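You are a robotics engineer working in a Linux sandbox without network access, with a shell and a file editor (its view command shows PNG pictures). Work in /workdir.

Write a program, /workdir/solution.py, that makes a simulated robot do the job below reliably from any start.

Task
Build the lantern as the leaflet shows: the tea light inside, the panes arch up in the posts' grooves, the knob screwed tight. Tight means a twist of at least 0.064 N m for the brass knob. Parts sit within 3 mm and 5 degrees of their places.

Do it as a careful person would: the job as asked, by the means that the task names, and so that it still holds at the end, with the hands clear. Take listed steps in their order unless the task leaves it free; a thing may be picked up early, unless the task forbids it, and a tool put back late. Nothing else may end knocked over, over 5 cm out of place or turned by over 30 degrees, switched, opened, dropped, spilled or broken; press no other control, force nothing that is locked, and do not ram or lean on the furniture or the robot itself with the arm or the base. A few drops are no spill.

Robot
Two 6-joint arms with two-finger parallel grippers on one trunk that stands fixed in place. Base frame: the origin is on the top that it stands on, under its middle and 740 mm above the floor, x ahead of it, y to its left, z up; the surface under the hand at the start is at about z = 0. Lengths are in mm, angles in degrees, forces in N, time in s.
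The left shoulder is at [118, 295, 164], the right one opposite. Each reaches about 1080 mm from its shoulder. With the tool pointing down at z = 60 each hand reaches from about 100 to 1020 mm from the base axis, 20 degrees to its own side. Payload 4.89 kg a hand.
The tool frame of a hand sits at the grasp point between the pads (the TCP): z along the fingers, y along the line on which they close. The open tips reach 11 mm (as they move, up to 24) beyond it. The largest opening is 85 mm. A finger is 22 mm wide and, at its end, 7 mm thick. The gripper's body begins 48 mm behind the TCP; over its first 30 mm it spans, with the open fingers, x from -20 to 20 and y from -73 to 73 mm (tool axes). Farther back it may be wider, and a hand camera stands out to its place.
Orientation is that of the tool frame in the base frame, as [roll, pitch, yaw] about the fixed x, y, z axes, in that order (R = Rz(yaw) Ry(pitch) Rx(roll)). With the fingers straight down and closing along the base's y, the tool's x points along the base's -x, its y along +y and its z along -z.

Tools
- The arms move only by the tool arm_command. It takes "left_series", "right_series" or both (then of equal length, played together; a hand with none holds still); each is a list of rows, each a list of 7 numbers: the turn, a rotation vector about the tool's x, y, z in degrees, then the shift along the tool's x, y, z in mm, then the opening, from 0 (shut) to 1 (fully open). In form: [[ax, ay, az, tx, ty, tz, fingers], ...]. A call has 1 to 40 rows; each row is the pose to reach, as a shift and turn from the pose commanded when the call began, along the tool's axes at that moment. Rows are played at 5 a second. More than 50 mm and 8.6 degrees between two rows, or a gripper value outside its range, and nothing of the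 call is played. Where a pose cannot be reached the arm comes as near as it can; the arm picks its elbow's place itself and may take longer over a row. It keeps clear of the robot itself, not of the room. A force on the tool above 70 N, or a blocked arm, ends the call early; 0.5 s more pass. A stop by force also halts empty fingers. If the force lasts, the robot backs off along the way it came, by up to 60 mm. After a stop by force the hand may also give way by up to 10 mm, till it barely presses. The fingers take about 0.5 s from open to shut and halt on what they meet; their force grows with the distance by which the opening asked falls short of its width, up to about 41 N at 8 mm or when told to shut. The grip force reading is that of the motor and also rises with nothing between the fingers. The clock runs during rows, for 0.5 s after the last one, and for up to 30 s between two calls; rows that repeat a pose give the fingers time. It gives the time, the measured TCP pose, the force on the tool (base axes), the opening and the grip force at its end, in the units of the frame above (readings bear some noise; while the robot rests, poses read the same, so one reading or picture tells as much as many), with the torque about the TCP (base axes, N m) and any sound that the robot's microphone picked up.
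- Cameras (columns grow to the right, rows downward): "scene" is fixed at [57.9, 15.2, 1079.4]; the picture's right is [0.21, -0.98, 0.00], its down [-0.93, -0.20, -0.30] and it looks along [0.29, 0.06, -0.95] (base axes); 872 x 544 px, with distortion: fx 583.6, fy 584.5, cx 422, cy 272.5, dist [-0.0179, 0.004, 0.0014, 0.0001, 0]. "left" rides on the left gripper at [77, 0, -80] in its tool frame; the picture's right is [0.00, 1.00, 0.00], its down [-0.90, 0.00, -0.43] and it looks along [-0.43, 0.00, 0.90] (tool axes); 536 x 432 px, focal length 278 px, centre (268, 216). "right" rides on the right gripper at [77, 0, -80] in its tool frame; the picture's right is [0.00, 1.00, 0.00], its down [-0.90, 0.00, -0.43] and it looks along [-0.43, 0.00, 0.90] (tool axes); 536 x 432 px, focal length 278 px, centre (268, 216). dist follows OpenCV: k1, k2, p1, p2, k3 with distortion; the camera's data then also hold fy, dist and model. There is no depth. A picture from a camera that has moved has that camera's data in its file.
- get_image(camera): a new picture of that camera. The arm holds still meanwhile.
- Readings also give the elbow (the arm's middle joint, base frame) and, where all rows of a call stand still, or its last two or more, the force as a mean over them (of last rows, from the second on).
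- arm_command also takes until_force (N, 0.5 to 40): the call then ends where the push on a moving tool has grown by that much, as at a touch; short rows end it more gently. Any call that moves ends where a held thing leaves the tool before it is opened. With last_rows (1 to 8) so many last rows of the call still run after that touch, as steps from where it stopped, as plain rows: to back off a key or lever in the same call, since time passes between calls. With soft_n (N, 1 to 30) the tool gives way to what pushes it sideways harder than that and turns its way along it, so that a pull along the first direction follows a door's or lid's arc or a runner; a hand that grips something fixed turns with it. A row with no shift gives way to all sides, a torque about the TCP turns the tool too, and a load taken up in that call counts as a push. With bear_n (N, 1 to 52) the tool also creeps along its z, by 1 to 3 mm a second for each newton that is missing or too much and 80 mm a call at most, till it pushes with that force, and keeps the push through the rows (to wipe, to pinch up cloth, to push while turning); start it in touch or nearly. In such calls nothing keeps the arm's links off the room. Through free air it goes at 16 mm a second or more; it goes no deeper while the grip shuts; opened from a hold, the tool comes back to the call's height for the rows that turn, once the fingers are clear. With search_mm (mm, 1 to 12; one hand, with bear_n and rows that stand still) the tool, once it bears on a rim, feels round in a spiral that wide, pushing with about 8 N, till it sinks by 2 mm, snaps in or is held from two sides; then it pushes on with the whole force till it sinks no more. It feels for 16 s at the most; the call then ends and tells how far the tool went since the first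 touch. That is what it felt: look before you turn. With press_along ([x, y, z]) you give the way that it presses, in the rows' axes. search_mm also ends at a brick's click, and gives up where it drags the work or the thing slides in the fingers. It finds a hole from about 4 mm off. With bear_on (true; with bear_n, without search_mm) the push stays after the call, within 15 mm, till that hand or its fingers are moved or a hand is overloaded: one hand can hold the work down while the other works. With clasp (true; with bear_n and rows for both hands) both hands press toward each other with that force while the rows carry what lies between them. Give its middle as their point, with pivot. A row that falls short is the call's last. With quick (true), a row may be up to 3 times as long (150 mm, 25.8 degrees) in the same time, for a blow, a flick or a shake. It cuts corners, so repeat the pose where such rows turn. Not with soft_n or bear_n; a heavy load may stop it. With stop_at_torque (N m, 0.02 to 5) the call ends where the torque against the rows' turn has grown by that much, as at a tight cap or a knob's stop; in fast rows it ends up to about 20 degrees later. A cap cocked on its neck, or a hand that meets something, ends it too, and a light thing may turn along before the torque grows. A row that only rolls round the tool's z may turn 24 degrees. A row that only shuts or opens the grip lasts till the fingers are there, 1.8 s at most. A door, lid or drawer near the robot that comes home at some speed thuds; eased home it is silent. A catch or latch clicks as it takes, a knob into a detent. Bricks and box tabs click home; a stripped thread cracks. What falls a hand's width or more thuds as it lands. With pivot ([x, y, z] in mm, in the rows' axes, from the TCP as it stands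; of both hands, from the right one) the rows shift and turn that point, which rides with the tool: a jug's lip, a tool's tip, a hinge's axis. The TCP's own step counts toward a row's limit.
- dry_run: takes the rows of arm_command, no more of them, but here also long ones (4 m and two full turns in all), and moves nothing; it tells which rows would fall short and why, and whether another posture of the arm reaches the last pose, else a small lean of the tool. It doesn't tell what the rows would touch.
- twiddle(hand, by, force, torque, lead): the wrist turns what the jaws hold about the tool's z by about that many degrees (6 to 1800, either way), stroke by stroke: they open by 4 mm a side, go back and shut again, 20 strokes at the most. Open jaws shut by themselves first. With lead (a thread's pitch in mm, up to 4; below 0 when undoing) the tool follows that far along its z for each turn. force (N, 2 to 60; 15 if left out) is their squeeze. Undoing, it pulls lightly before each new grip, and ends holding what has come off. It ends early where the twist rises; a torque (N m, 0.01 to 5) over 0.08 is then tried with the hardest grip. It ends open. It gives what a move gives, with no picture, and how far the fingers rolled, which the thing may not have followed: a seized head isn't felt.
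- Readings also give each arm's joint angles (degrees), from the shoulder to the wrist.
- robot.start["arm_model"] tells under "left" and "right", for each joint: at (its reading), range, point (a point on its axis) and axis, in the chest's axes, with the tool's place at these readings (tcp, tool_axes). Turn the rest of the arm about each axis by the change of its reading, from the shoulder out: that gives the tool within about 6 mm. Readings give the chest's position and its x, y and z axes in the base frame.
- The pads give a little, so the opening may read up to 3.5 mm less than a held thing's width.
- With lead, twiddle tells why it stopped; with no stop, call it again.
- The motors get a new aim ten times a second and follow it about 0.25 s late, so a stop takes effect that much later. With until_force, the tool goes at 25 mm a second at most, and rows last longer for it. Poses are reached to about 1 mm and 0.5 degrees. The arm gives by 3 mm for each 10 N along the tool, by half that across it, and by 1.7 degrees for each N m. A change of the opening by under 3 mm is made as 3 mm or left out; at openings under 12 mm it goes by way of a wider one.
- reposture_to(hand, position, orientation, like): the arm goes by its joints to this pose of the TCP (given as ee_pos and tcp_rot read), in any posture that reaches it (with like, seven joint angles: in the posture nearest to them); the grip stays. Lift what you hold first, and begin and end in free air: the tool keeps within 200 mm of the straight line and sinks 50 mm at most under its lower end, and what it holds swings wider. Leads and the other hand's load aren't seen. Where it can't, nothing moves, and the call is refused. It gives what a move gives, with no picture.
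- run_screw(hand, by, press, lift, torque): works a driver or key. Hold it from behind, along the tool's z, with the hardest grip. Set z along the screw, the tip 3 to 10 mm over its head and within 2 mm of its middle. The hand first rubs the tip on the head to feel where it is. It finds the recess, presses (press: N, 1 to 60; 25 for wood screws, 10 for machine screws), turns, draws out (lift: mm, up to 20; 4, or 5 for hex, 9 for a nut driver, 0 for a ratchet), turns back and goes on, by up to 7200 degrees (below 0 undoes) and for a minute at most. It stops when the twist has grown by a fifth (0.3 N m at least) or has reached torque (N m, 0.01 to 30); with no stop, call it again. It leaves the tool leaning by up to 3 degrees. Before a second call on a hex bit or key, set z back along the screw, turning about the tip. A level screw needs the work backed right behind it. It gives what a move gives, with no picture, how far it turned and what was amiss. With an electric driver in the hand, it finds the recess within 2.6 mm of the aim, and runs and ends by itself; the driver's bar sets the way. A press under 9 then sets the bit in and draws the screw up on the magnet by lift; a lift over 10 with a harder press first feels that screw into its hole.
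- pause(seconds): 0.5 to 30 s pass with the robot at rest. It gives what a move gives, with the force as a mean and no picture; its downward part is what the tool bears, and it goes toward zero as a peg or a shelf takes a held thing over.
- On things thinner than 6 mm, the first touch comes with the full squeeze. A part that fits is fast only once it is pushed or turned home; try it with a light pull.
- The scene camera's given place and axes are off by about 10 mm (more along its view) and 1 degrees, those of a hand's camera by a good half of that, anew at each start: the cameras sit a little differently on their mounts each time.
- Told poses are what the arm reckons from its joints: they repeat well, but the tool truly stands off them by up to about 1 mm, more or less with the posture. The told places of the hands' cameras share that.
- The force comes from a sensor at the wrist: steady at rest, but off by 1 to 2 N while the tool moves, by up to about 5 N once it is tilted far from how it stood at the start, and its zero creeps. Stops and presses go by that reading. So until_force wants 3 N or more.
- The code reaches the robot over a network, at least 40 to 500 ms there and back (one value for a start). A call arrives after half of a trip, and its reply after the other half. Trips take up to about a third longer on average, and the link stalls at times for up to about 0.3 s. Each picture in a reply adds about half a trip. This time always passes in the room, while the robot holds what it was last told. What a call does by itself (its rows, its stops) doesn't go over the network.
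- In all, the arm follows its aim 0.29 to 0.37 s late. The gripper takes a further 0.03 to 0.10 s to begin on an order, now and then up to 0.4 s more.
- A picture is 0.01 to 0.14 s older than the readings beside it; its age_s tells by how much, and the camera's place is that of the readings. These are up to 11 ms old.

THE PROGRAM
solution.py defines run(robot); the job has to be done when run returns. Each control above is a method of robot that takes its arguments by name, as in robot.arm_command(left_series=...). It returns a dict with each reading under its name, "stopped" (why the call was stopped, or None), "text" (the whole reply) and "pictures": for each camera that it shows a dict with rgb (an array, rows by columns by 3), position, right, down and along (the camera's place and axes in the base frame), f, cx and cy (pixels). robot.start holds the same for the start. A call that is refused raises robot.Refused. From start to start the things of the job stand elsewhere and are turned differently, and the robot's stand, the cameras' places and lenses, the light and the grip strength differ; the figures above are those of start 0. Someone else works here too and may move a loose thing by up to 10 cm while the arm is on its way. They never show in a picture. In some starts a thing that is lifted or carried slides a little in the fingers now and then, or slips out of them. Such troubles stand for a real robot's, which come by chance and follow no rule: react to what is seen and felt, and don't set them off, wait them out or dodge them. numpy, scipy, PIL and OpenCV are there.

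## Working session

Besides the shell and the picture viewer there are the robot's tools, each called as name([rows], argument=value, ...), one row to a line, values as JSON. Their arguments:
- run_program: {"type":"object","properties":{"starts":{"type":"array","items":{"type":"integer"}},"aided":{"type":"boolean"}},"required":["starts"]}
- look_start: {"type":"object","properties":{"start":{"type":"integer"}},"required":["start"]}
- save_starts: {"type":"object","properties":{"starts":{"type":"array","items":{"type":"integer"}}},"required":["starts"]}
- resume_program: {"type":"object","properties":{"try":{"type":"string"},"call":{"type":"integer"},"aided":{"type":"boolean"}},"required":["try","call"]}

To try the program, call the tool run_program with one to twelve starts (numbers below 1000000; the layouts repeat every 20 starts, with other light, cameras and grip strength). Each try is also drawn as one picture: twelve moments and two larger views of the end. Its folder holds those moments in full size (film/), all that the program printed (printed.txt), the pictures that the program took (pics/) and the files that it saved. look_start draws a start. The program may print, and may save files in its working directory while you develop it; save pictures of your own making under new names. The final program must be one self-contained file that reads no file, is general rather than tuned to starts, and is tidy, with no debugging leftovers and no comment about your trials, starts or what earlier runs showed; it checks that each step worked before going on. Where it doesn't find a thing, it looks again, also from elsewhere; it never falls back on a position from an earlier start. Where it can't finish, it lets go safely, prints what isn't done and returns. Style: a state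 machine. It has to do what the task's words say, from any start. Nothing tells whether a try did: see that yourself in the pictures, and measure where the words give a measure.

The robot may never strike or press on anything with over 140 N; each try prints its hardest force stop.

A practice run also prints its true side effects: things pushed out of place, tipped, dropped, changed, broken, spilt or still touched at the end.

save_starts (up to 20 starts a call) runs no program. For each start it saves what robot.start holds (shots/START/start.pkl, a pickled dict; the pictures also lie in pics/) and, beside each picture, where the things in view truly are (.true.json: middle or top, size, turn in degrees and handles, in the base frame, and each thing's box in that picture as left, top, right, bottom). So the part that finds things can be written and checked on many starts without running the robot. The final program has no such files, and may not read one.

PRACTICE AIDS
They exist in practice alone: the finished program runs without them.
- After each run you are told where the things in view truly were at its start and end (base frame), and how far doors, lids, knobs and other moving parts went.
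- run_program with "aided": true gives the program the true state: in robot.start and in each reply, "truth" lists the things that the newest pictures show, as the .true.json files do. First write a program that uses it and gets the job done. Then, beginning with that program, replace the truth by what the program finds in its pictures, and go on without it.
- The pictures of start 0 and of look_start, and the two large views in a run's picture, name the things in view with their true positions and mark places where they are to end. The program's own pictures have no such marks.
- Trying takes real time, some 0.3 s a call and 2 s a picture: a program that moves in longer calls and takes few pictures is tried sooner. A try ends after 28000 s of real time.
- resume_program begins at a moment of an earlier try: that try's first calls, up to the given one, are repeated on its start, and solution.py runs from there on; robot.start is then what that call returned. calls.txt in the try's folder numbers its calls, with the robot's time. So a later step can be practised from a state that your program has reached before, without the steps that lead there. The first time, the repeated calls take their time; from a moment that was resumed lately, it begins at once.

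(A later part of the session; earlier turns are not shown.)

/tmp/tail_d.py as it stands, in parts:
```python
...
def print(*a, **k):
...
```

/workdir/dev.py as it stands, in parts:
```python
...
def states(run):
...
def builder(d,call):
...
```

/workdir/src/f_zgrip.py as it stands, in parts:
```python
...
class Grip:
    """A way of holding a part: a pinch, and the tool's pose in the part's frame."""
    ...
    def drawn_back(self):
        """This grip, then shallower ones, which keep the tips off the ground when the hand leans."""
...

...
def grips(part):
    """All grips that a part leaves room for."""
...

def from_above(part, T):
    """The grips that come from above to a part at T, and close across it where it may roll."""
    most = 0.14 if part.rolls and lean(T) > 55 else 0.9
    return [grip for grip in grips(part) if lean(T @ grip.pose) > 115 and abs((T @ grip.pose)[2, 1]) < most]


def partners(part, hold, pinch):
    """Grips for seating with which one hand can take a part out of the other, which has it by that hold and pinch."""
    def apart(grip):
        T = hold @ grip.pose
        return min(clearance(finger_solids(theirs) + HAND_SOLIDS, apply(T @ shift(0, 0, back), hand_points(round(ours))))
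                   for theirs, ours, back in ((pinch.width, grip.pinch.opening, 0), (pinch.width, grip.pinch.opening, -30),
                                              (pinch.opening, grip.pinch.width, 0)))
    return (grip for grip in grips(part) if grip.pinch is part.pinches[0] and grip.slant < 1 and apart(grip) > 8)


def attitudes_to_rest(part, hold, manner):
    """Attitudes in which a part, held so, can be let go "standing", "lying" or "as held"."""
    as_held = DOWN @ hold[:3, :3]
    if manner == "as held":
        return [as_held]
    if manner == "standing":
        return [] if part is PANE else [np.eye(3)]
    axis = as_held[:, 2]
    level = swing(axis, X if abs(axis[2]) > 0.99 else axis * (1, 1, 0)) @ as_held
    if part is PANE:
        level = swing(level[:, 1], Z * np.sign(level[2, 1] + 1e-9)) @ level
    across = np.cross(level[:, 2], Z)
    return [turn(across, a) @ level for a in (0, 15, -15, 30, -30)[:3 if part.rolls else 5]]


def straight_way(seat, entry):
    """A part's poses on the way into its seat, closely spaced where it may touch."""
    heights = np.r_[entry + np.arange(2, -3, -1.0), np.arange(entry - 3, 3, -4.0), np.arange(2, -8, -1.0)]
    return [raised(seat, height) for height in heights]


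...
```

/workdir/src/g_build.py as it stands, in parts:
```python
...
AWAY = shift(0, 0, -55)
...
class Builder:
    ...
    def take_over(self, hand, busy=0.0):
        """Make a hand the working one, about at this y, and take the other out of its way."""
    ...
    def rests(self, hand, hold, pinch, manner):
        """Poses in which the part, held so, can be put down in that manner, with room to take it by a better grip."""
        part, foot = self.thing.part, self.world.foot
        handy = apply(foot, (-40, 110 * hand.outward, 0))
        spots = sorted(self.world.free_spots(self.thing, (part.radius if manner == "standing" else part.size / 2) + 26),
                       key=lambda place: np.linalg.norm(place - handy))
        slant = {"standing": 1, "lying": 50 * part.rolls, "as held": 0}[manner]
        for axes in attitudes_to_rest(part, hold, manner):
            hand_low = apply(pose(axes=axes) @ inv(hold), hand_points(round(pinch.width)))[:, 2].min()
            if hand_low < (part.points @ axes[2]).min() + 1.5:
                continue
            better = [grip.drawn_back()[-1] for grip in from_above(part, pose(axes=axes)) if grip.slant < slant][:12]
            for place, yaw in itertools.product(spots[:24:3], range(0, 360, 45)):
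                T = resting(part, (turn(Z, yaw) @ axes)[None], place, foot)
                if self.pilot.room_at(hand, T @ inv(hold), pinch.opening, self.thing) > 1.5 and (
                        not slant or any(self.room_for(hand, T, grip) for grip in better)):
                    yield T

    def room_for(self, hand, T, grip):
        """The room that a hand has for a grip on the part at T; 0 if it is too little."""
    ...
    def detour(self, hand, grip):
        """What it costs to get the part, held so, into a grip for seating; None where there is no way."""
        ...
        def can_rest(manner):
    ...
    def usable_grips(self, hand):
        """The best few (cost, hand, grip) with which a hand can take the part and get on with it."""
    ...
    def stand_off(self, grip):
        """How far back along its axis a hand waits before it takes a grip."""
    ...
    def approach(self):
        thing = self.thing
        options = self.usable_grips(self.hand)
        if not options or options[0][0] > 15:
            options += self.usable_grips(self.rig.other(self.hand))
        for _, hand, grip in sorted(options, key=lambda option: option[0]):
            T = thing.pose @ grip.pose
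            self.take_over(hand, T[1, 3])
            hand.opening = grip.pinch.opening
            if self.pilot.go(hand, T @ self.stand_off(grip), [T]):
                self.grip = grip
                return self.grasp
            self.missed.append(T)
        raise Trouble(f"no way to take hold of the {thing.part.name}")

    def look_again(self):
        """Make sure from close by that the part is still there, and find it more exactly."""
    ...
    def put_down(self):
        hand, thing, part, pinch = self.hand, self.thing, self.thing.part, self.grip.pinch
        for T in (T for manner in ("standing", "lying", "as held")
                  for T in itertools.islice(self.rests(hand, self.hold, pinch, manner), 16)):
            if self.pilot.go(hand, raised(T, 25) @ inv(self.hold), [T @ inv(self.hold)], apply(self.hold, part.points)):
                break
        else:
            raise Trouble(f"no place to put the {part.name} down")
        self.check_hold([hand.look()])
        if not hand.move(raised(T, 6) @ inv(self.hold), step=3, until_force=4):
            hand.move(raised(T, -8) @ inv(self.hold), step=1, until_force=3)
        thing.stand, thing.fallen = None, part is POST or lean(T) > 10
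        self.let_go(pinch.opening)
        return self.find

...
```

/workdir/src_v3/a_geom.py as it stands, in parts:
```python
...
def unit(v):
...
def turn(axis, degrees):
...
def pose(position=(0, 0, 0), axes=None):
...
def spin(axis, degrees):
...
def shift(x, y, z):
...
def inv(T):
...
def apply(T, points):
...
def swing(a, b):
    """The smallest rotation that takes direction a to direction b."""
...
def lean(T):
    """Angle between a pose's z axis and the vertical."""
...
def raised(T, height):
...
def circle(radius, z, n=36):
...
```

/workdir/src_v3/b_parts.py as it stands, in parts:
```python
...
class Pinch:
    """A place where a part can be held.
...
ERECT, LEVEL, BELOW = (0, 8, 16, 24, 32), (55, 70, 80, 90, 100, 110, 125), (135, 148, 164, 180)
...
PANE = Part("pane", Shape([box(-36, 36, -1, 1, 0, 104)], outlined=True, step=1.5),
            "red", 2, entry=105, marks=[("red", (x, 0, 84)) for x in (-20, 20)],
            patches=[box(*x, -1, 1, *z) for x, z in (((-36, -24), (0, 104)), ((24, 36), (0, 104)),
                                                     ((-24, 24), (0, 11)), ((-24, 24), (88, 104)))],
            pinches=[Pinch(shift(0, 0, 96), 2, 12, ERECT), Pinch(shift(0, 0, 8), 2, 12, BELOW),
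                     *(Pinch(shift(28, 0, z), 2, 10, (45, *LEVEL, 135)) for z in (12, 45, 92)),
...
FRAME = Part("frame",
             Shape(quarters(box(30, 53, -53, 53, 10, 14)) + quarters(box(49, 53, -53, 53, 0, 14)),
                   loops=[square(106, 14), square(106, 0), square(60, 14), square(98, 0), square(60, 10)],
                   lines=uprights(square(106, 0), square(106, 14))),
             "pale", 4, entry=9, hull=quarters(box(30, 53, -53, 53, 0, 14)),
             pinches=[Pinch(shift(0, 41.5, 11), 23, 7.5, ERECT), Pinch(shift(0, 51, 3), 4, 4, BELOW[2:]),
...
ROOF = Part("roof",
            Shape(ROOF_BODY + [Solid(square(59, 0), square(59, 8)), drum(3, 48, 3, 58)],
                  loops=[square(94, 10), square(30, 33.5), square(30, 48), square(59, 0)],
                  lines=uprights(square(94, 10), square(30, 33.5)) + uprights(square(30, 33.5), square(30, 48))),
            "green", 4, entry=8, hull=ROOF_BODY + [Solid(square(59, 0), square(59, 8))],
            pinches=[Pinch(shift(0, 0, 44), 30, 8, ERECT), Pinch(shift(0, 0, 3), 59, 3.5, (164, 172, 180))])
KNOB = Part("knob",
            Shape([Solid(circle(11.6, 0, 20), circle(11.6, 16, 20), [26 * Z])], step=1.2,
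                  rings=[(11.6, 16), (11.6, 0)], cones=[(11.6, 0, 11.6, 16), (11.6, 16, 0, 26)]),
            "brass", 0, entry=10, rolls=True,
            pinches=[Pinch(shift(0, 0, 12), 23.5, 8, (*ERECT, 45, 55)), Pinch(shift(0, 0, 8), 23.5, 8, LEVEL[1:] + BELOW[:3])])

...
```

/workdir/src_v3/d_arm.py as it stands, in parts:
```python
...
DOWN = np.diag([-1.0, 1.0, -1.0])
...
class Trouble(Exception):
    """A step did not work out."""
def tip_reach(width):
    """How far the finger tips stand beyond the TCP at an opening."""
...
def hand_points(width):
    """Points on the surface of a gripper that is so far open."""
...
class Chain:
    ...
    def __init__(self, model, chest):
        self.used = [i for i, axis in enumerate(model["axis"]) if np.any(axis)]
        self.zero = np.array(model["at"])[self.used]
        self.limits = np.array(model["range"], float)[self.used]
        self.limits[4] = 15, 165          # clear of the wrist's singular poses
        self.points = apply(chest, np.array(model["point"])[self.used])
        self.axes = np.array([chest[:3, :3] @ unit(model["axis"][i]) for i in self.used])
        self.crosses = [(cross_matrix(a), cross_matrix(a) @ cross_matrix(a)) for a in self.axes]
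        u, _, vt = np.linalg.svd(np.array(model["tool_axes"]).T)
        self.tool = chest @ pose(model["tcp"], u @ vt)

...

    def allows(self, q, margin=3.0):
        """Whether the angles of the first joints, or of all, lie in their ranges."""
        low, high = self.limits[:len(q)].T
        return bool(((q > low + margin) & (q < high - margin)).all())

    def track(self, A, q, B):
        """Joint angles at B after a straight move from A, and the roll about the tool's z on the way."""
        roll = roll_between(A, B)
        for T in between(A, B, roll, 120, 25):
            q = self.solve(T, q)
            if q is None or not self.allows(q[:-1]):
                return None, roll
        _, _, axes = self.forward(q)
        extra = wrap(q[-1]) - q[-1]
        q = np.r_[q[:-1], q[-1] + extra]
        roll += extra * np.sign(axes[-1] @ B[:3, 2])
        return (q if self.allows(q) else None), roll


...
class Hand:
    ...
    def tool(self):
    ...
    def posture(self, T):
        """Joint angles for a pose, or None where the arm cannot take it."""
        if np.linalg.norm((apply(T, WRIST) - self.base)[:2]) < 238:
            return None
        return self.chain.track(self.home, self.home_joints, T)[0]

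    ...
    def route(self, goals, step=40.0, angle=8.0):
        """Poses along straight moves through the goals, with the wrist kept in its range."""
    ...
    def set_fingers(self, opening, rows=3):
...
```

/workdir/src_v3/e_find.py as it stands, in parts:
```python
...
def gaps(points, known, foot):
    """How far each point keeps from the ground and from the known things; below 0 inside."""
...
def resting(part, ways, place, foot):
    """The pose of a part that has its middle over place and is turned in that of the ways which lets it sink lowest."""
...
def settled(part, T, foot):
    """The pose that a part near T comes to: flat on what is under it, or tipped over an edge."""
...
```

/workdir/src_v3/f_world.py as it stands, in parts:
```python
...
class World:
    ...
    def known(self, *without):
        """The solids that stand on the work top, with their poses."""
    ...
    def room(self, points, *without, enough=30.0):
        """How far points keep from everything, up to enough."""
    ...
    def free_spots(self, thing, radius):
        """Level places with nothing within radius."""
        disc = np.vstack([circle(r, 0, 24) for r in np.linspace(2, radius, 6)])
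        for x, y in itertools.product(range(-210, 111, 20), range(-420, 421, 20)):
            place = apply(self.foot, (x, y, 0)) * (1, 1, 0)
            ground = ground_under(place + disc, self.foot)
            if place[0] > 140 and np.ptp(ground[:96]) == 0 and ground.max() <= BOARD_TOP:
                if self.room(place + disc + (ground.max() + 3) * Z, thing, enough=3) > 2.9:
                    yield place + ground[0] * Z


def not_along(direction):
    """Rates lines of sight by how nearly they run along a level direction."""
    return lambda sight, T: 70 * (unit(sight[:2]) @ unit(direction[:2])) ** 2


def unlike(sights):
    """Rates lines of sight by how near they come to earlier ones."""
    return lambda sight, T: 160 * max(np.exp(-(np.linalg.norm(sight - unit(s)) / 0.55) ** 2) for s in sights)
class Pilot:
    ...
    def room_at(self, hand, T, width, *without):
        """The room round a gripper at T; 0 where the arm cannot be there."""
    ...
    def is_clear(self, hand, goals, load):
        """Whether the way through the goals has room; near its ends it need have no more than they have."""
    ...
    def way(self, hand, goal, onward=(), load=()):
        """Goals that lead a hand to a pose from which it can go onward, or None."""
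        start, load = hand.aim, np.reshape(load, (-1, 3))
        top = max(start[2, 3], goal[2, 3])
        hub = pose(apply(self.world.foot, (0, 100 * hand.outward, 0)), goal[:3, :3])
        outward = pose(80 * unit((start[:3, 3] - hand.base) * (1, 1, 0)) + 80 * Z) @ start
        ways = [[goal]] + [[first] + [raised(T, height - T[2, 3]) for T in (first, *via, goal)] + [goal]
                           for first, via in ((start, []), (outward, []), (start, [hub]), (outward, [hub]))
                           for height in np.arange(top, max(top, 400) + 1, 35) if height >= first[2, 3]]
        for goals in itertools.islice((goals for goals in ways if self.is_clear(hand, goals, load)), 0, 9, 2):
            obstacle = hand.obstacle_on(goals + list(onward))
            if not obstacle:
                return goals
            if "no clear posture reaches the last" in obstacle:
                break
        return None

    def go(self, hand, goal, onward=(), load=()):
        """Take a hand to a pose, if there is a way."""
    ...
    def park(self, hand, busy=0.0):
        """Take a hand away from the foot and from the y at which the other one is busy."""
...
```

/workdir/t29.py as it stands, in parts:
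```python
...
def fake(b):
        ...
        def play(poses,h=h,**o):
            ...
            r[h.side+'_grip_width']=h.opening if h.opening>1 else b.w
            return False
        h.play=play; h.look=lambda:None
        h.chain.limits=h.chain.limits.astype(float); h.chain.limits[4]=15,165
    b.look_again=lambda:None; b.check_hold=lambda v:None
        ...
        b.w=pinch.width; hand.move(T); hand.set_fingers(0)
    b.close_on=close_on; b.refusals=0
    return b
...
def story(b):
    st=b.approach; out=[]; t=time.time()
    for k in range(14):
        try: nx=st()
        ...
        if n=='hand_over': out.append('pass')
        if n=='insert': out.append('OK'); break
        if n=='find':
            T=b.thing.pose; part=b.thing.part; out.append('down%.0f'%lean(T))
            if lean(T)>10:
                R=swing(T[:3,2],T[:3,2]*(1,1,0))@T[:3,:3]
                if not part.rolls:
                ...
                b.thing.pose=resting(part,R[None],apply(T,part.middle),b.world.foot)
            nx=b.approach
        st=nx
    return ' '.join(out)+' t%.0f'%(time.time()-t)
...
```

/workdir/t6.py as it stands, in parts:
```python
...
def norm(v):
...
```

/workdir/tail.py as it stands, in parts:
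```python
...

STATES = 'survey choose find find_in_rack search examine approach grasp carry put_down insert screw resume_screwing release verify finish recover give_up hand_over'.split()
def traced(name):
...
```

```bash
cd /workdir; pkill -f t29.py; cat > t31.py <<'EOF'
from t29 import *
d=states('018_start4'); call=next(c for c,(nm,_,n) in sorted(d['saved'].items()) if nm=='approach' and builder(d,c).thing.part.name=='knob')
b=fake(builder(d,call)); th=b.thing; th.fallen=True
print(b.rig.hands[0].chain.limits, b.rig.hands[0].home_joints)
for yaw in range(0,360,30):
  th.pose=resting(KNOB,(turn(Z,yaw)@turn(Y,90))[None],np.array((300,150,0),float),b.world.foot)
  for h in b.rig.hands:
    out=[]
    for g in from_above(KNOB,th.pose):
      if g.slant<60 and g.slant>40:
        x=g.drawn_back()[-1]; T=th.pose@x.pose; q=h.posture(T)
        out.append('%+d: room %.1f q %s'%(g.kind[2],b.room_for(h,th.pose,x), None if q is None else q[3:].round()))
    print(yaw,h.side,out)
g=[g for g in from_above(KNOB,th.pose) if g.kind[2]==45][0].drawn_back()[3]
for h in b.rig.hands:
  t=time.time(); r=next(b.rests(h,inv(g.pose),g.pinch,'standing'),None); print(h.side,r,time.time()-t)
EOF
timeout 300 python3 t31.py
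```

```text
[[-170.  170.]
 [ -95.  112.]
 [   2.  164.]
 [ -66.  273.]
 [  15.  165.]
 [-175.  175.]] [ -0.18 -17.88  91.43  58.54  90.05  -0.17]
0 left ['-55: room 8.4 q [102.  80.  15.]', '-45: room 6.5 q [93. 78. 12.]', '+45: room 6.5 q [  93.   78. -168.]', '+55: room 8.4 q [ 102.   80. -165.]']
0 right ['-55: room 8.4 q [97. 66. 39.]', '-45: room 6.5 q [85. 62. 33.]', '+45: room 6.5 q [  86.   62. -147.]', '+55: room 8.4 q [  97.   66. -141.]']
30 left ['-55: room 8.4 q [111.  69.  33.]', '-45: room 6.5 q [102.  66.  27.]', '+45: room 6.5 q [ 102.   66. -153.]', '+55: room 8.4 q [ 111.   69. -147.]']
30 right ['-55: room 8.4 q [83. 79. 16.]', '-45: room 6.5 q [69. 77. 14.]', '+45: room 6.5 q [  69.   77. -166.]', '+55: room 8.4 q [  83.   79. -164.]']
60 left ['-55: room 8.4 q [125.  60.  56.]', '-45: room 6.5 q [117.  54.  46.]', '+45: room 6.5 q [ 117.   54. -134.]', '+55: room 8.4 q [ 125.   60. -124.]']
60 right ['-55: room 8.4 q [78. 92. -3.]', '-45: room 6.5 q [63. 93. -3.]', '+45: room 0.0 q None', '+55: room 0.0 q None']
90 left ['-55: room 8.4 q [147.  55.  85.]', '-45: room 0.0 q None', '+45: room 0.0 q None', '+55: room 8.4 q [147.  55. -95.]']
90 right ['-55: room 8.4 q [ 83. 106. -24.]', '-45: room 6.5 q [ 69. 109. -20.]', '+45: room 6.5 q [ 69. 109. 160.]', '+55: room 8.4 q [ 83. 106. 156.]']
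120 left ['-55: room 0.0 q None', '-45: room 0.0 q None', '+45: room 0.0 q None', '+55: room 0.0 q None']
120 right ['-55: room 8.4 q [ 99. 118. -48.]', '-45: room 6.5 q [ 88. 124. -42.]', '+45: room 6.5 q [ 88. 124. 138.]', '+55: room 8.4 q [ 99. 118. 132.]']
150 left ['-55: room 0.0 q None', '-45: room 0.0 q None', '+45: room 0.0 q None', '+55: room 0.0 q None']
150 right ['-55: room 0.0 q [125. 125. -79.]', '-45: room 6.5 q [121. 134. -73.]', '+45: room 6.5 q [121. 134. 106.]', '+55: room 0.0 q [125. 125. 101.]']
180 left ['-55: room 8.4 q [ 196.  113. -142.]', '-45: room 6.5 q [ 217.  123. -140.]', '+45: room 6.5 q [217. 123.  40.]', '+55: room 8.4 q [196. 113.  38.]']
180 right ['-55: room 0.0 q [ 157.  122. -116.]', '-45: room 0.0 q [ 165.  132. -116.]', '+45: room 0.0 q [165. 132.  64.]', '+55: room 0.0 q [157. 122.  64.]']
210 left ['-55: room 0.0 q [ 161.  125. -101.]', '-45: room 0.0 q [163. 135. -94.]', '+45: room 0.0 q [163. 135.  86.]', '+55: room 0.0 q [161. 125.  79.]']
210 right ['-55: room 0.0 q [ 182.  108. -153.]', '-45: room 0.0 q [ 198.  114. -154.]', '+45: room 0.0 q [198. 114.  26.]', '+55: room 0.0 q [182. 108.  27.]']
240 left ['-55: room 8.4 q [131. 123. -66.]', '-45: room 6.5 q [123. 130. -57.]', '+45: room 6.5 q [123. 130. 123.]', '+55: room 8.4 q [131. 123. 114.]']
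240 right ['-55: room 0.0 q None', '-45: room 0.0 q None', '+45: room 6.5 q [209.  85.  -5.]', '+55: room 0.0 q [190.  86.  -6.]']
270 left ['-55: room 8.4 q [112. 114. -40.]', '-45: room 6.5 q [101. 119. -33.]', '+45: room 6.5 q [101. 119. 147.]', '+55: room 8.4 q [112. 114. 140.]']
270 right ['-55: room 0.0 q [178.  66. 140.]', '-45: room 0.0 q [194.  57. 140.]', '+45: room 0.0 q [194.  57. -40.]', '+55: room 0.0 q [178.  66. -40.]']
300 left ['-55: room 8.4 q [102. 103. -19.]', '-45: room 6.5 q [ 91. 105. -16.]', '+45: room 0.0 q [ 91. 105. 164.]', '+55: room 8.4 q [102. 103. 161.]']
300 right ['-55: room 0.0 q [150.  56. 102.]', '-45: room 0.0 q [155.  45.  98.]', '+45: room 0.0 q [155.  45. -82.]', '+55: room 0.0 q [150.  56. -78.]']
330 left ['-55: room 8.4 q [99. 91. -2.]', '-45: room 6.5 q [89. 92. -2.]', '+45: room 0.0 q None', '+55: room 0.0 q None']
330 right ['-55: room 8.4 q [120.  57.  67.]', '-45: room 6.5 q [113.  49.  59.]', '+45: room 0.0 q [ 113.   49. -121.]', '+55: room 8.4 q [ 120.   57. -113.]']
left [[ -1.    -0.     0.   315.25]
 [  0.    -1.     0.   -25.61]
 [  0.     0.     1.     9.  ]
 [  0.     0.     0.     1.  ]] 0.32966065406799316
right [[   0.     -1.      0.    314.69]
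 [   1.      0.      0.   -245.61]
 [   0.      0.      1.      9.  ]
 [   0.      0.      0.      1.  ]] 0.25548291206359863
```

```bash
cd /workdir; python3 - <<'EOF'
p='src/f_zgrip.py'; s=open(p).read()
a=s.index('def from_above'); b=s.index('def partners')
s=s[:a]+'''def from_above(part, T):
    """The grips that come from above to a part at T; on one that may roll they close level."""
    rolls = part.rolls and lean(T) > 55
    S = spin(Z, rolls * np.degrees(np.arctan2(T[2, 1], T[2, 0])))
    turned = [(T @ S @ grip.pose, grip) for grip in grips(part)]
    return [Grip(grip.pinch, S @ grip.pose, grip.kind) for tool, grip in turned
            if lean(tool) > 115 and abs(tool[2, 1]) < (0.14 if rolls else 0.9)]


'''+s[b:]
open(p,'w').write(s)
p='src/d_arm.py'; s=open(p).read()
s=s.replace("self.limits[4] = 15, 165 ","self.limits[4] = 10, 170 ")
s=s.replace("def allows(self, q, margin=3.0):","def allows(self, q, margin):")
s=s.replace("def track(self, A, q, B):","def track(self, A, q, B, margin=2.0):")
s=s.replace("not self.allows(q[:-1]):","not self.allows(q[:-1], margin):")
s=s.replace("(q if self.allows(q) else None)","(q if self.allows(q, margin) else None)")
s=s.replace('''"""Joint angles for a pose, or None where the arm cannot take it."""''','''"""Joint angles for a pose, or None where the arm cannot take it with some play."""''')
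s=s.replace("return self.chain.track(self.home, self.home_joints, T)[0]","return self.chain.track(self.home, self.home_joints, T, 8.0)[0]")
open(p,'w').write(s)
p='src/g_build.py'; s=open(p).read()
s=s.replace('''            if self.pilot.go(hand, raised(T, 25) @ inv(self.hold), [T @ inv(self.hold)], apply(self.hold, part.points)):
                break''','''            tool = T @ inv(self.hold)
            if self.pilot.go(hand, raised(tool, 25), [tool, tool @ AWAY], apply(self.hold, part.points)):
                break''')
open(p,'w').write(s)
EOF
sed -i 's/limits\[4\]=15,165/limits[4]=10,170/' t29.py; for s in 1 2; do (timeout 280 python3 t29.py $s 6 knob > /tmp/k$s.txt 2>&1 &) ; done; sleep 150; cat /tmp/k[12].txt
```

```text
start12 knob lean 90 at [ 450. -157.] rel [ 114. -214.] yaw -18 l(1, 0, 90.0)/0 down90 l(1, 0, 90.0)/0 down90 l(1, 0, 90.0)/0 down90 l(1, 0, 90.0)/0 t40
start12 knob lean 139 at [239.   9.] rel [-97. -46.] yaw -62 TROUBLE no way to take hold of the knob t0
start6 knob lean 90 at [171.  55.] rel [-113.  150.] yaw 101 l(1, 0, 110.0)/20 down105 l(0, 0, -45.0)/45 down0 TROUBLE no way to take hold of the knob t34
start6 knob lean 139 at [245. 194.] rel [-40. 288.] yaw -14 l(1, 0, -110.0)/29 down105 l(0, 0, -45.0)/45 down0 TROUBLE no way to take hold of the knob t33
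start9 knob lean 90 at [455.  16.] rel [120.  10.] yaw 42 TROUBLE no way to take hold of the knob t4
start9 knob lean 139 at [ 438. -270.] rel [ 103. -276.] yaw -170 l(1, 0, 125.0)/14 down105 l(0, 0, 45.0)/45 down0 TROUBLE no way to take hold of the knob t31
start4 knob lean 90 at [ 336. -408.] rel [ -48. -263.] yaw -129 TROUBLE no way to take hold of the knob t0
start4 knob lean 139 at [466. -90.] rel [81. 56.] yaw 94 TROUBLE no way to take hold of the knob t0
start1 knob lean 90 at [283. 243.] rel [-101.  189.] yaw 33 l(0, 0, -32.0)/58 down0 TROUBLE no way to take hold of the knob t19
start1 knob lean 139 at [383. 192.] rel [ -2. 137.] yaw 68 l(1, 0, -125.0)/14 down105 l(1, 0, -90.0)/0 down90 l(1, 0, -90.0)/0 down90 l(1, 0, -90.0)/0 t36
start10 knob lean 90 at [ 153. -131.] rel [-182. -135.] yaw -123 r(1, 0, 90.0)/0 down90 r(0, 0, 45.0)/45 down0 TROUBLE no way to take hold of the knob t18
start10 knob lean 139 at [454. 115.] rel [119. 110.] yaw 141 l(1, 0, 125.0)/14 down105 l(1, 0, 90.0)/0 down90 l(1, 0, 90.0)/0 down90 l(1, 0, 90.0)/0 t39
start9 knob lean 90 at [249.  13.] rel [-86.   7.] yaw -39 TROUBLE no way to take hold of the knob t0
start9 knob lean 139 at [290. 122.] rel [-45. 116.] yaw 39 l(1, 0, -125.0)/14 down105 l(0, 0, -45.0)/45 down0 TROUBLE no way to take hold of the knob t30
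```

```bash
cd /workdir; pkill -f t29.py; python3 - <<'EOF'
s=open('t29.py').read()
s=s.replace("            nx=b.approach\n","            else: b.thing.pose=resting(part,T[None,:3,:3],apply(T,part.middle),b.world.foot)\n            nx=b.approach\n")
open('t29.py','w').write(s)
EOF
cat > t31.py <<'EOF'
from t29 import *
d=states('019_start12'); call=next(c for c,(nm,_,n) in sorted(d['saved'].items()) if nm=='approach' and builder(d,c).thing.part.name=='knob')
b=fake(builder(d,call)); th=b.thing; th.fallen=True
th.pose=resting(KNOB,(turn(Z,-18)@turn(Y,90))[None],np.array((450,-157,0),float),b.world.foot)
st=b.approach
while 1:
    st=st()
    if st.__name__=='find': break
T=th.pose; print(T)
th.pose=resting(KNOB,T[None,:3,:3],apply(T,KNOB.middle),b.world.foot); print(th.pose)
for h in b.rig.hands:
  for g in from_above(KNOB,th.pose):
    if g.slant<60: print(h.side,g.kind,[round(float(b.room_for(h,th.pose,x)),1) for x in g.drawn_back()],[b.detour(h,x) for x in g.drawn_back()[-2:]])
  print([(round(c),g.kind) for c,_,g in b.usable_grips(h)])
EOF
timeout 300 python3 t31.py
```

```text
[[  0.     0.     1.   252.17]
 [  0.     1.    -0.   175.41]
 [ -1.     0.     0.    12.6 ]
 [  0.     0.     0.     1.  ]]
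[[  0.     0.     1.   252.17]
 [  0.     1.    -0.   175.41]
 [ -1.     0.     0.    20.6 ]
 [  0.     0.     0.     1.  ]]
left (0, 0, -55.0) [0.0, 0.0, 0.0, 0.0, 0.0] [250, 250]
left (0, 0, -45.0) [0.0, 0.0, 0.0, 0.0, 0.0] [250, 250]
left (0, 0, -32.0) [0.0, 0.0, 0.0, 2.7] [np.float64(46.0), np.float64(46.0)]
left (0, 0, 32.0) [0.0, 0.0, 0.0, 0.0] [np.float64(46.0), np.float64(46.0)]
left (0, 0, 45.0) [0.0, 0.0, 0.0, 0.0, 0.0] [np.float64(52.5), np.float64(52.5)]
left (0, 0, 55.0) [0.0, 0.0, 0.0, 0.0, 0.0] [np.float64(57.49999999999999), np.float64(57.49999999999999)]
[(140, (0, 0, -32.0)), (264, (1, 0, 90.0)), (270, (1, 0, -90.0)), (273, (1, 0, 100.0)), (278, (1, 0, -100.0))]
right (0, 0, -55.0) [0.0, 0.0, 0.0, 0.0, 0.0] [250, 250]
right (0, 0, -45.0) [0.0, 0.0, 0.0, 0.0, 0.0] [np.float64(52.5), np.float64(52.5)]
right (0, 0, -32.0) [0.0, 0.0, 0.0, 2.7] [np.float64(46.0), np.float64(46.0)]
right (0, 0, 32.0) [0.0, 0.0, 0.0, 0.0] [np.float64(46.0), np.float64(46.0)]
right (0, 0, 45.0) [0.0, 0.0, 0.0, 0.0, 0.0] [np.float64(52.5), np.float64(52.5)]
right (0, 0, 55.0) [0.0, 0.0, 0.0, 0.0, 0.0] [np.float64(57.49999999999999), np.float64(57.49999999999999)]
[(151, (0, 0, -32.0)), (280, (1, 0, -90.0)), (285, (1, 0, 90.0)), (289, (1, 0, -100.0)), (293, (1, 0, 100.0))]
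```

```bash
cd /workdir; python3 - <<'EOF'
p='src/f_zgrip.py'; s=open(p).read()
a=s.index('def attitudes_to_rest'); b=s.index('def straight_way')
s=s[:a]+'''def attitudes_to_rest(part, hold, manner):
    """Attitudes in which a part, held so, can be let go to end "standing", "lying" or "as held", the gentlest first."""
    as_held = DOWN @ hold[:3, :3]
    if manner == "as held":
        return [as_held]
    if manner == "standing":
        leans = (0, 16, 32) if part.rolls else () if part is PANE else (0,)
        return [turn(np.cross(Z, hold[2, :3] + 1e-6 * X), a) for a in leans]
    axis = as_held[:, 2]
    level = swing(axis, X if abs(axis[2]) > 0.99 else axis * (1, 1, 0)) @ as_held
    if part is PANE:
        level = swing(level[:, 1], Z * np.sign(level[2, 1] + 1e-9)) @ level
    across = np.cross(level[:, 2], Z)
    return [turn(across, a) @ level for a in (0, 15, -15, 30, -30)[:3 if part.rolls else 5]]


'''+s[b:]
open(p,'w').write(s)
p='src/b_parts.py'; s=open(p).read()
s=s.replace("pinches=[Pinch(shift(0, 0, 12), 23.5, 8, (*ERECT, 45, 55)), Pinch(shift(0, 0, 8), 23.5, 8, LEVEL[1:] + BELOW[:3])])",
"pinches=[Pinch(shift(0, 0, 12), 23.5, 8, ERECT[:4]), Pinch(shift(0, 0, 10), 23.5, 6, LEVEL + BELOW[:3])])")
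open(p,'w').write(s)
p='src/g_build.py'; s=open(p).read()
s=s.replace('''        slant = {"standing": 1, "lying": 50 * part.rolls, "as held": 0}[manner]
''','''        slant = {"standing": 1, "lying": 91 * part.rolls, "as held": 0}[manner]
''')
s=s.replace('''            better = [grip.drawn_back()[-1] for grip in from_above(part, pose(axes=axes)) if grip.slant < slant][:12]
''','''            better = [grip for grip in from_above(part, pose(axes=axes)) if grip.slant < slant and grip.slant % 90 < 1][:12]
''')
open(p,'w').write(s)
EOF
grep -n "def rests" -A 42 src/g_build.py
```

```text
229:    def rests(self, hand, hold, pinch, manner):
230-        """Poses in which the part, held so, can be put down in that manner, with room to take it by a better grip."""
231-        part, foot = self.thing.part, self.world.foot
232-        handy = apply(foot, (-40, 110 * hand.outward, 0))
233-        spots = sorted(self.world.free_spots(self.thing, (part.radius if manner == "standing" else part.size / 2) + 26),
234-                       key=lambda place: np.linalg.norm(place - handy))
235-        slant = {"standing": 1, "lying": 91 * part.rolls, "as held": 0}[manner]
236-        for axes in attitudes_to_rest(part, hold, manner):
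237-            hand_low = apply(pose(axes=axes) @ inv(hold), hand_points(round(pinch.width)))[:, 2].min()
238-            if hand_low < (part.points @ axes[2]).min() + 1.5:
239-                continue
240-            better = [grip for grip in from_above(part, pose(axes=axes)) if grip.slant < slant and grip.slant % 90 < 1][:12]
241-            for place, yaw in itertools.product(spots[:24:3], range(0, 360, 45)):
242-                T = resting(part, (turn(Z, yaw) @ axes)[None], place, foot)
243-                if self.pilot.room_at(hand, T @ inv(hold), pinch.opening, self.thing) > 1.5 and (
244-                        not slant or any(self.room_for(hand, T, grip) for grip in better)):
245-                    yield T
246-
247-    def room_for(self, hand, T, grip):
248-        """The room that a hand has for a grip on the part at T; 0 if it is too little."""
249-        pinch = grip.pinch
250-        tool = T @ grip.pose @ shift(0, 0, -5 * pinch.flush)
251-        room = self.pilot.room_at(hand, tool, pinch.opening, self.thing)
252-        if room < 2 or self.world.room(apply(tool, hand_points(round(pinch.width))), self.thing) < 0.8:
253-            return 0.0
254-        return room if self.pilot.room_at(hand, tool @ shift(0, 0, -25), pinch.opening, self.thing) > 2 else 0.0
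255-
256-    def detour(self, hand, grip):
257-        """What it costs to get the part, held so, into a grip for seating; None where there is no way."""
258-        part, hold = self.thing.part, inv(grip.pose)
259-
260-        def can_rest(manner):
261-            return next(self.rests(hand, hold, grip.pinch, manner), None) is not None
262-
263-        if part is not POST and grip.slant < 60 and can_rest("standing"):
264-            return 30 + grip.slant / 2
265-        if any(any(partners(part, hold @ end, grip.pinch)) for end in self.ends()):
266-            return 90 + 60 * grip.pinch.flush
267-        return 250 if part not in (FRAME, ROOF) and can_rest("lying") else None
268-
269-    def ends(self):
270-        """A post may go in either end up."""
271-        return [np.eye(4)] + [POST.flip] * (self.thing.part is POST)
```

```bash
cd /workdir; python3 - <<'EOF'
p='src/g_build.py'; s=open(p).read()
a=s.index('    def rests(self'); b=s.index('    def room_for(self')
s=s[:a]+'''    def rests(self, hand, hold, pinch, manner):
        """Poses in which the part, held so, can be put down in that manner, with room to take it from straight above."""
        part, foot = self.thing.part, self.world.foot
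        handy = apply(foot, (-40, 110 * hand.outward, 0))
        spots = sorted(self.world.free_spots(self.thing, (part.radius if manner == "standing" else part.size / 2) + 26),
                       key=lambda place: np.linalg.norm(place - handy))

        def can_take(T):
            plumb = [grip for grip in from_above(part, T) if lean(T @ grip.pose) > 178]
            return any(self.room_for(hand, T, grip) for grip in plumb[::len(plumb) // 12 + 1])

        for axes in attitudes_to_rest(part, hold, manner):
            hand_low = apply(pose(axes=axes) @ inv(hold), hand_points(round(pinch.width)))[:, 2].min()
            if hand_low < (part.points @ axes[2]).min() + 1.5:
                continue
            for place, yaw in itertools.product(spots[:24:3], range(0, 360, 45)):
                T = resting(part, (turn(Z, yaw) @ axes)[None], place, foot)
                if self.pilot.room_at(hand, T @ inv(hold), pinch.opening, self.thing) > 1.5 and (
                        manner == "as held" or can_take(settled(part, T, foot))):
                    yield T

'''+s[b:]
s=s.replace('''        return 250 if part not in (FRAME, ROOF) and can_rest("lying") else None
''','''        if part.rolls and can_rest("standing"):
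            return 100
        return 250 if can_rest("lying") else None
''')
open(p,'w').write(s)
p='src/f_zgrip.py'; s=open(p).read()
s=s.replace('''    axis = as_held[:, 2]
    level''','''    if part in (FRAME, ROOF):
        return []
    axis = as_held[:, 2]
    level''')
open(p,'w').write(s)
s=open('t29.py').read()
s=s.replace("if lean(T)>10:\n","if lean(T)>50:\n").replace("else: b.thing.pose=resting(part,T[None,:3,:3],","else: b.thing.pose=resting(part,(swing(T[:3,2],Z)@T[:3,:3])[None],")
open('t29.py','w').write(s)
EOF
(timeout 280 python3 t29.py 1 6 knob > /tmp/k1.txt 2>&1 &); (timeout 280 python3 t29.py 2 4 "tea light" "candle holder" > /tmp/k2.txt 2>&1 &) ; sleep 150; cat /tmp/k[12].txt
```

```text
start12 knob lean 90 at [ 450. -157.] rel [ 114. -214.] yaw -18 l(1, 0, 90.0)/0 down32 TROUBLE no way to take hold of the knob t21
start12 knob lean 139 at [239.   9.] rel [-97. -46.] yaw -62 TROUBLE no way to take hold of the knob t0
start6 knob lean 90 at [171.  55.] rel [-113.  150.] yaw 101 l(1, 0, 70.0)/20 down32 l(0, 0, 0.0)/0 OK t12
start6 knob lean 139 at [245. 194.] rel [-40. 288.] yaw -14 l(1, 0, -135.0)/4 down105 l(1, 0, 90.0)/0 down32 l(0, 0, 0.0)/0 OK t37
start9 knob lean 90 at [455.  16.] rel [120.  10.] yaw 42 l(1, 0, 90.0)/0 down32 TROUBLE no way to take hold of the knob t8
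start9 knob lean 139 at [ 438. -270.] rel [ 103. -276.] yaw -170 l(1, 0, 135.0)/4 down105 l(1, 0, 90.0)/0 down32 TROUBLE no way to take hold of the knob t29
start4 knob lean 90 at [ 336. -408.] rel [ -48. -263.] yaw -129 TROUBLE no way to take hold of the knob t0
start4 knob lean 139 at [466. -90.] rel [81. 56.] yaw 94 TROUBLE no way to take hold of the knob t0
start12 knob lean 90 at [184. 247.] rel [-151.  192.] yaw -114 r(1, 0, 90.0)/0 down32 r(0, 0, 0.0)/0 OK t8
start12 knob lean 139 at [ 200. -196.] rel [-137. -251.] yaw -52 r(1, 0, 90.0)/49 down32 r(0, 0, 0.0)/0 OK t12
start1 knob lean 90 at [ 276. -241.] rel [-110. -296.] yaw -128 l(1, 0, 90.0)/0 down32 l(0, 0, 0.0)/0 OK t18
start1 tea light lean 90 at [283. 243.] rel [-101.  189.] yaw 33 l(1, 0, -80.0)/10 pass OK t7
start1 candle holder lean 90 at [383. 192.] rel [ -2. 137.] yaw 68 l(1, 0, -100.0)/10 pass OK t3
start1 candle holder lean 180 at [203. -80.] rel [-182. -135.] yaw -123 l(2, 0, -180.0)/0 pass OK t5
start10 tea light lean 90 at [454. 115.] rel [119. 110.] yaw 141 r(1, 0, -80.0)/10 pass OK t6
start10 candle holder lean 90 at [440. -13.] rel [105. -17.] yaw -110 l(1, 0, -90.0)/0 pass OK t4
start10 candle holder lean 180 at [427. 113.] rel [ 92. 108.] yaw -54 l(2, 0, -180.0)/0 pass OK t4
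start6 tea light lean 90 at [ 370. -131.] rel [ 84. -37.] yaw -39 r(0, 0, -55.0)/35 down16 r(0, 0, 0.0)/0 OK t9
start6 candle holder lean 90 at [ 314. -191.] rel [ 29. -97.] yaw -172 l(1, 0, -90.0)/0 pass OK t6
start6 candle holder lean 180 at [ 150. -292.] rel [-135. -197.] yaw 65 l(2, 0, -180.0)/0 pass OK t6
start6 tea light lean 90 at [394.  56.] rel [109. 150.] yaw -153 l(1, 0, 100.0)/10 down32 l(0, 0, 0.0)/0 OK t8
start6 candle holder lean 90 at [206. -81.] rel [-79.  14.] yaw 2 l(1, 0, 90.0)/0 pass OK t38
start6 candle holder lean 180 at [ 134. -269.] rel [-151. -174.] yaw 159 l(2, 0, -180.0)/0 pass OK t6
```

```bash
cd /workdir; pkill -f t29.py; cat > t31.py <<'EOF'
from t29 import *
d=states('019_start9'); call=next(c for c,(nm,_,n) in sorted(d['saved'].items()) if nm=='approach' and builder(d,c).thing.part.name=='knob')
b=fake(builder(d,call)); th=b.thing; th.fallen=True
th.pose=resting(KNOB,(turn(Z,42)@turn(Y,90))[None],np.array((455,16,0),float),b.world.foot)
st=b.approach
while 1:
    st=st()
    if st.__name__=='find': break
T=th.pose; print(T, apply(inv(b.world.foot),T[:3,3]))
th.pose=settled(KNOB,T,b.world.foot); print(th.pose); print(b.hand.aim,b.hand.joints)
for h in b.rig.hands:
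  u=b.usable_grips(h); print([(round(c),g.kind) for c,_,g in u])
  for c,_,g in u[:2]:
    G=th.pose@g.pose@b.stand_off(g); h.opening=g.pinch.opening
    print(G[:3,3],b.pilot.way(h,G) is not None, h.route([G]) is not None, h.route([raised(h.aim,100),raised(G,100),G]) is not None)
try: b.pilot.park(b.hand)
except Trouble as e: print(e)
EOF
timeout 300 python3 t31.py
```

```text
[[ -0.85   0.    -0.53 271.72]
 [ -0.    -1.    -0.   125.97]
 [ -0.53  -0.     0.85   7.15]
 [  0.     0.     0.     1.  ]] [-63.11 120.   -21.85]
[[ -1.     0.    -0.   264.83]
 [ -0.    -1.    -0.   125.97]
 [ -0.     0.     1.     9.  ]
 [  0.     0.     0.     1.  ]]
[[ -0.53   0.    -0.85 328.43]
 [  0.     1.     0.   125.97]
 [  0.85   0.    -0.53  54.38]
 [  0.     0.     0.     1.  ]] [ 17.9   28.55 105.22  77.06  74.88   9.71]
[(8, (0, 0, 0.0)), (8, (0, 0, 0.0)), (9, (0, 0, 0.0)), (9, (0, 0, 0.0)), (9, (0, 0, 0.0)), (9, (0, 0, 0.0)), (9, (0, 0, 0.0)), (9, (0, 0, 0.0))]
[264.83 125.97  75.34] False True True
[264.83 125.97  75.34] False True True
[(22, (0, 0, 0.0)), (22, (0, 0, 0.0)), (23, (0, 0, 0.0)), (23, (0, 0, 0.0)), (23, (0, 0, 0.0)), (23, (0, 0, 0.0)), (24, (0, 0, 0.0)), (24, (0, 0, 0.0))]
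[264.83 125.97  75.34] True True True
[264.83 125.97  75.34] True True True
```

```bash
cd /workdir; cat >> t31.py <<'EOF'
EOF
python3 - <<'EOF'
s=open('/workdir/t31.py').read()
s=s[:s.index("for h in b.rig.hands:\n  u=")]+'''
h=b.hand; g=b.usable_grips(h)[0][2]; G=th.pose@g.pose@b.stand_off(g); h.opening=g.pinch.opening
goals=[h.aim,raised(h.aim,200),raised(G,179),G]
poses=h.route(goals,25,12); points=hand_points(round(max(h.width,h.opening)))
print([(b.world.room(apply(T,points)),apply(T,points)[:,2].min()) for T in (h.aim,G)])
for T in poses[:30]: print(T[:3,3],round(b.world.room(apply(T,points)),1),round(apply(T,points)[:,2].min(),1))
print(b.pilot.is_clear(h,goals,np.zeros((0,3))))
'''
open('/workdir/t31.py','w').write(s)
EOF
timeout 300 python3 t31.py | tail -32
```

```text
[[ -1.     0.    -0.   264.83]
 [ -0.    -1.    -0.   125.97]
 [ -0.     0.     1.     9.  ]
 [  0.     0.     0.     1.  ]]
[[ -0.53   0.    -0.85 328.43]
 [  0.     1.     0.   125.97]
 [  0.85   0.    -0.53  54.38]
 [  0.     0.     0.     1.  ]] [ 17.9   28.55 105.22  77.06  74.88   9.71]
[(np.float64(4.991547062136398), np.float64(33.24858871601708)), (np.float64(13.015890632553862), np.float64(53.07150720926104))]
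[328.43 125.97  54.38] 5.0 33.2
[328.43 125.97  79.38] 0.0 58.2
[328.43 125.97 104.38] 0.0 83.2
[328.43 125.97 129.38] 0.0 108.2
[328.43 125.97 154.38] 12.4 133.2
[328.43 125.97 179.38] 30.0 158.2
[328.43 125.97 204.38] 30.0 183.2
[328.43 125.97 229.38] 30.0 208.2
[328.43 125.97 254.38] 30.0 233.2
[315.71 125.97 254.37] 30.0 230.0
[302.99 125.97 254.36] 30.0 228.1
[290.27 125.97 254.35] 30.0 227.8
[277.55 125.97 254.35] 30.0 229.2
[264.83 125.97 254.34] 30.0 232.1
[264.83 125.97 231.96] 30.0 209.7
[264.83 125.97 209.59] 30.0 187.3
[264.83 125.97 187.21] 30.0 164.9
[264.83 125.97 164.84] 30.0 142.6
[264.83 125.97 142.46] 23.8 120.2
[264.83 125.97 120.09] 14.0 97.8
[264.83 125.97  97.71] 13.0 75.4
[264.83 125.97  75.34] 13.0 53.1
False
```

```bash
cd /workdir; python3 - <<'EOF'
p='src/f_world.py'; s=open(p).read()
s=s.replace('''                    yield place + ground[0] * Z

''','''                    yield place + ground[0] * Z

    def ways_out(self, thing):
        """Short level shifts that a thing is free to make, those that end in the most open place first."""
        points = apply(thing.pose, thing.part.points) + 3 * Z
        disc = np.vstack([circle(r, points[:, 2].min(), 24) for r in range(20, 140, 20)]) + points.mean(0) * (1, 1, 0)
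        free = [move for move in circle(45, 0, 12) if all(self.room(points + t * move, thing) > 0 for t in (0.5, 1))]
        return sorted(free, key=lambda move: ((gaps(disc + move, self.known(thing), self.foot) < 0) | ((disc + move)[:, 0] < 100)).sum())

''')
s=s.replace('''        outward = pose(80 * unit((start[:3, 3] - hand.base) * (1, 1, 0)) + 80 * Z) @ start
        ways = [[goal]] + [[first] + [raised(T, height - T[2, 3]) for T in (first, *via, goal)] + [goal]
                           for first, via in ((start, []), (outward, []), (start, [hub]), (outward, [hub]))
''','''        firsts = [start] + [pose(80 * unit((start[:3, 3] - point) * (1, 1, 0)) + rise * Z) @ start
                            for point, rise in ((hand.base, 80), (self.world.foot[:3, 3], 40))]
        ways = [[goal]] + [[first] + [raised(T, height - T[2, 3]) for T in (first, *via, goal)] + [goal]
                           for via, first in itertools.product(([], [hub]), firsts)
''')
open(p,'w').write(s)
p='src/g_build.py'; s=open(p).read()
s=s.replace("handy = apply(foot, (-40, 110 * hand.outward, 0))","handy = apply(foot, (-90, 130 * hand.outward, 0))")
s=s.replace('''        raise Trouble(f"no way to take hold of the {thing.part.name}")

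    def look_again''','''        if thing.stand is None:
            return self.drag
        raise Trouble(f"no way to take hold of the {thing.part.name}")

    def drags(self):
        """Ways (hand, tool pose, shift) to set the shut fingers on the part and draw it into the open, the best first."""
        thing, pilot = self.thing, self.pilot
        points, middle = apply(thing.pose, thing.part.points), apply(thing.pose, thing.part.middle)
        touches = points[np.argsort(0.3 * np.hypot(*(points - middle)[:, :2].T) - points[:, 2])][:100:20]
        hands = sorted(self.rig.hands, key=lambda hand: -hand.outward * middle[1])
        across = np.cross(Z, middle - self.world.foot[:3, 3])
        for move, touch, tilt, yaw, hand in itertools.product(self.world.ways_out(thing)[:4], touches, (0, 20, 35), range(0, 360, 45), hands):
            T = pose(touch, turn(across, tilt) @ turn(Z, yaw) @ DOWN) @ shift(0, 0, -tip_reach(0))
            if pilot.room_at(hand, raised(T, 25), 0) > 4 and all(
                    pilot.room_at(hand, pose(t * move) @ raised(T, tilt / 5 + 2), 0, thing) > 2 for t in (0, 0.5, 1)):
                yield hand, T, pose(move)

    def drag(self):
        """Move a part that offers no grip where it lies."""
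        thing = self.thing
        for hand, T, move in itertools.islice(self.drags(), 0, 24, 3):
            self.take_over(hand, T[1, 3])
            hand.set_fingers(0)
            if self.pilot.go(hand, raised(T, 25), [T, move @ T]):
                thing.fallen = True
                if hand.move(raised(T, -5), step=2, until_force=4):
                    hand.move(raised(hand.aim, -1), move @ raised(hand.aim, -1), step=5)
                    thing.pose = move @ thing.pose
                hand.move(raised(hand.aim, 25), step=5)
                return self.find
        raise Trouble(f"no way to take hold of the {thing.part.name} or to move it")

    def look_again''')
open(p,'w').write(s)
s=open('t29.py').read()
s=s.replace("        if n=='insert':","        if n=='drag': out.append('drag')\n        if n=='insert':")
s=s.replace("        if n=='find':\n","        if n=='find' and out[-1]=='drag': nx=b.approach\n        elif n=='find':\n")
s=s.replace("            return False\n","            return o.get('until_force')==4 and sys._getframe(2).f_code.co_name=='drag'\n")
s=s.replace("range(14)","range(18)")
open('t29.py','w').write(s)
s=open('tail.py').read()
s=s.replace("give_up hand_over'","give_up hand_over drag'")
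open('tail.py','w').write(s)
EOF
(timeout 400 python3 t29.py 1 7 knob > /tmp/k1.txt 2>&1 &); (timeout 400 python3 t29.py 2 8 pane roof post > /tmp/k2.txt 2>&1 &) ; sleep 300; cat /tmp/k[12].txt
```

```text
start12 knob lean 90 at [ 450. -157.] rel [ 114. -214.] yaw -18 l(1, 0, 90.0)/0 down32 drag r(0, 0, 0.0)/0 OK t28
start12 knob lean 139 at [239.   9.] rel [-97. -46.] yaw -62 drag TROUBLE no way to take hold of the knob or to move it t4
start6 knob lean 90 at [171.  55.] rel [-113.  150.] yaw 101 l(1, 0, 70.0)/20 down32 l(0, 0, 0.0)/0 OK t12
start6 knob lean 139 at [245. 194.] rel [-40. 288.] yaw -14 l(1, 0, -135.0)/4 down105 l(1, 0, 90.0)/0 down32 l(0, 0, 0.0)/0 OK t35
start9 knob lean 90 at [455.  16.] rel [120.  10.] yaw 42 l(1, 0, 90.0)/0 down32 drag l(0, 0, 0.0)/0 OK t11
start9 knob lean 139 at [ 438. -270.] rel [ 103. -276.] yaw -170 l(1, 0, 135.0)/4 down105 l(1, 0, 90.0)/0 down32 drag l(0, 0, 0.0)/0 OK t31
Traceback (most recent call last):
  File "/workdir/t29.py", line 60, in <module>
    print(run[4:],name,'lean %.0f'%lean(T),'at',p[:2].round(),'rel',apply(inv(b.world.foot),p)[:2].round(),'yaw %.0f'%np.degrees(np.arctan2(T[1,2],T[0,2])),story(b),flush=True)
                                                                                                                                                            ~~~~~^^^
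  File "/workdir/t29.py", line 27, in story
    try: nx=st()
            ~~^^
  File "/workdir/src/g_build.py", line 343, in drag
    hand.set_fingers(0)
    ~~~~~~~~~~~~~~~~^^^
  File "/workdir/src/d_arm.py", line 228, in set_fingers
    self.play([self.aim] * rows)
    ~~~~~~~~~^^^^^^^^^^^^^^^^^^^
  File "/workdir/t29.py", line 12, in play
    r[h.side+'_grip_width']=h.opening if h.opening>1 else b.w
                                                          ^^^
AttributeError: 'Builder' object has no attribute 'w'
start1 pane lean 90 at [283. 243.] rel [-101.  189.] yaw -57 r(5, 0, 90.0)/0 pass OK t2
Traceback (most recent call last):
  File "/workdir/t29.py", line 60, in <module>
    print(run[4:],name,'lean %.0f'%lean(T),'at',p[:2].round(),'rel',apply(inv(b.world.foot),p)[:2].round(),'yaw %.0f'%np.degrees(np.arctan2(T[1,2],T[0,2])),story(b),flush=True)
                                                                                                                                                            ~~~~~^^^
  File "/workdir/t29.py", line 27, in story
    try: nx=st()
            ~~^^
  File "/workdir/src/g_build.py", line 343, in drag
    hand.set_fingers(0)
    ~~~~~~~~~~~~~~~~^^^
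  File "/workdir/src/d_arm.py", line 228, in set_fingers
    self.play([self.aim] * rows)
    ~~~~~~~~~^^^^^^^^^^^^^^^^^^^
  File "/workdir/t29.py", line 12, in play
    r[h.side+'_grip_width']=h.opening if h.opening>1 else b.w
                                                          ^^^
AttributeError: 'Builder' object has no attribute 'w'
```

```bash
cd /workdir; pkill -f t29.py; sed -i 's/b.close_on=close_on; b.refusals=0/b.close_on=close_on; b.refusals=0; b.w=0/' t29.py; cat > t31.py <<'EOF'
from t29 import *
d=states('019_start12'); call=next(c for c,(nm,_,n) in sorted(d['saved'].items()) if nm=='approach' and builder(d,c).thing.part.name=='knob')
b=fake(builder(d,call)); th=b.thing; th.fallen=True
th.pose=resting(KNOB,(turn(Z,-62)@turn(Y,139))[None],np.array((239,9,0),float),b.world.foot)
print(b.world.foot[:3,3], th.pose, b.world.ways_out(th))
for hand,T,move in itertools.islice(b.drags(),0,24,3):
    print(hand.side,T[:3,3],180-lean(T),move[:3,3],hand.aim[:3,3], b.pilot.way(hand,raised(T,25)) is not None)
print([(t.part.name,t.pose[:3,3]) for t in b.world.things if t.pose is not None])
EOF
timeout 300 python3 t31.py
```

```text
[335.65  55.68  29.  ] [[ -0.35   0.88   0.31 235.  ]
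 [  0.67   0.47  -0.58  16.53]
 [ -0.66   0.    -0.75  28.69]
 [  0.     0.     0.     1.  ]] [array([-38.97, -22.5 ,   0.  ]), array([-22.5 , -38.97,   0.  ]), array([ -0., -45.,   0.]), array([-38.97,  22.5 ,   0.  ]), array([-45.,   0.,   0.]), array([-22.5 ,  38.97,   0.  ]), array([ 22.5 , -38.97,   0.  ]), array([ 0., 45.,  0.]), array([22.5 , 38.97,  0.  ])]
[('frame', array([335.65,  55.68, 125.  ])), ('roof', array([335.65,  55.68, 132.  ])), ('candle holder', array([335.65,  55.68,  22.  ])), ('tea light', array([335.65,  55.68,  24.5 ])), ('knob', array([235.  ,  16.53,  28.69])), ('post', array([375.49,  95.84,  14.  ])), ('post', array([295.49,  95.53,  14.  ])), ('post', array([295.81,  15.53,  14.  ])), ('post', array([375.81,  15.84,  14.  ])), ('pane', array([335.49,  95.68,  29.  ])), ('pane', array([295.65,  55.53,  29.  ])), ('pane', array([335.81,  15.69,  29.  ])), ('pane', array([375.65,  55.84,  29.  ]))]
```

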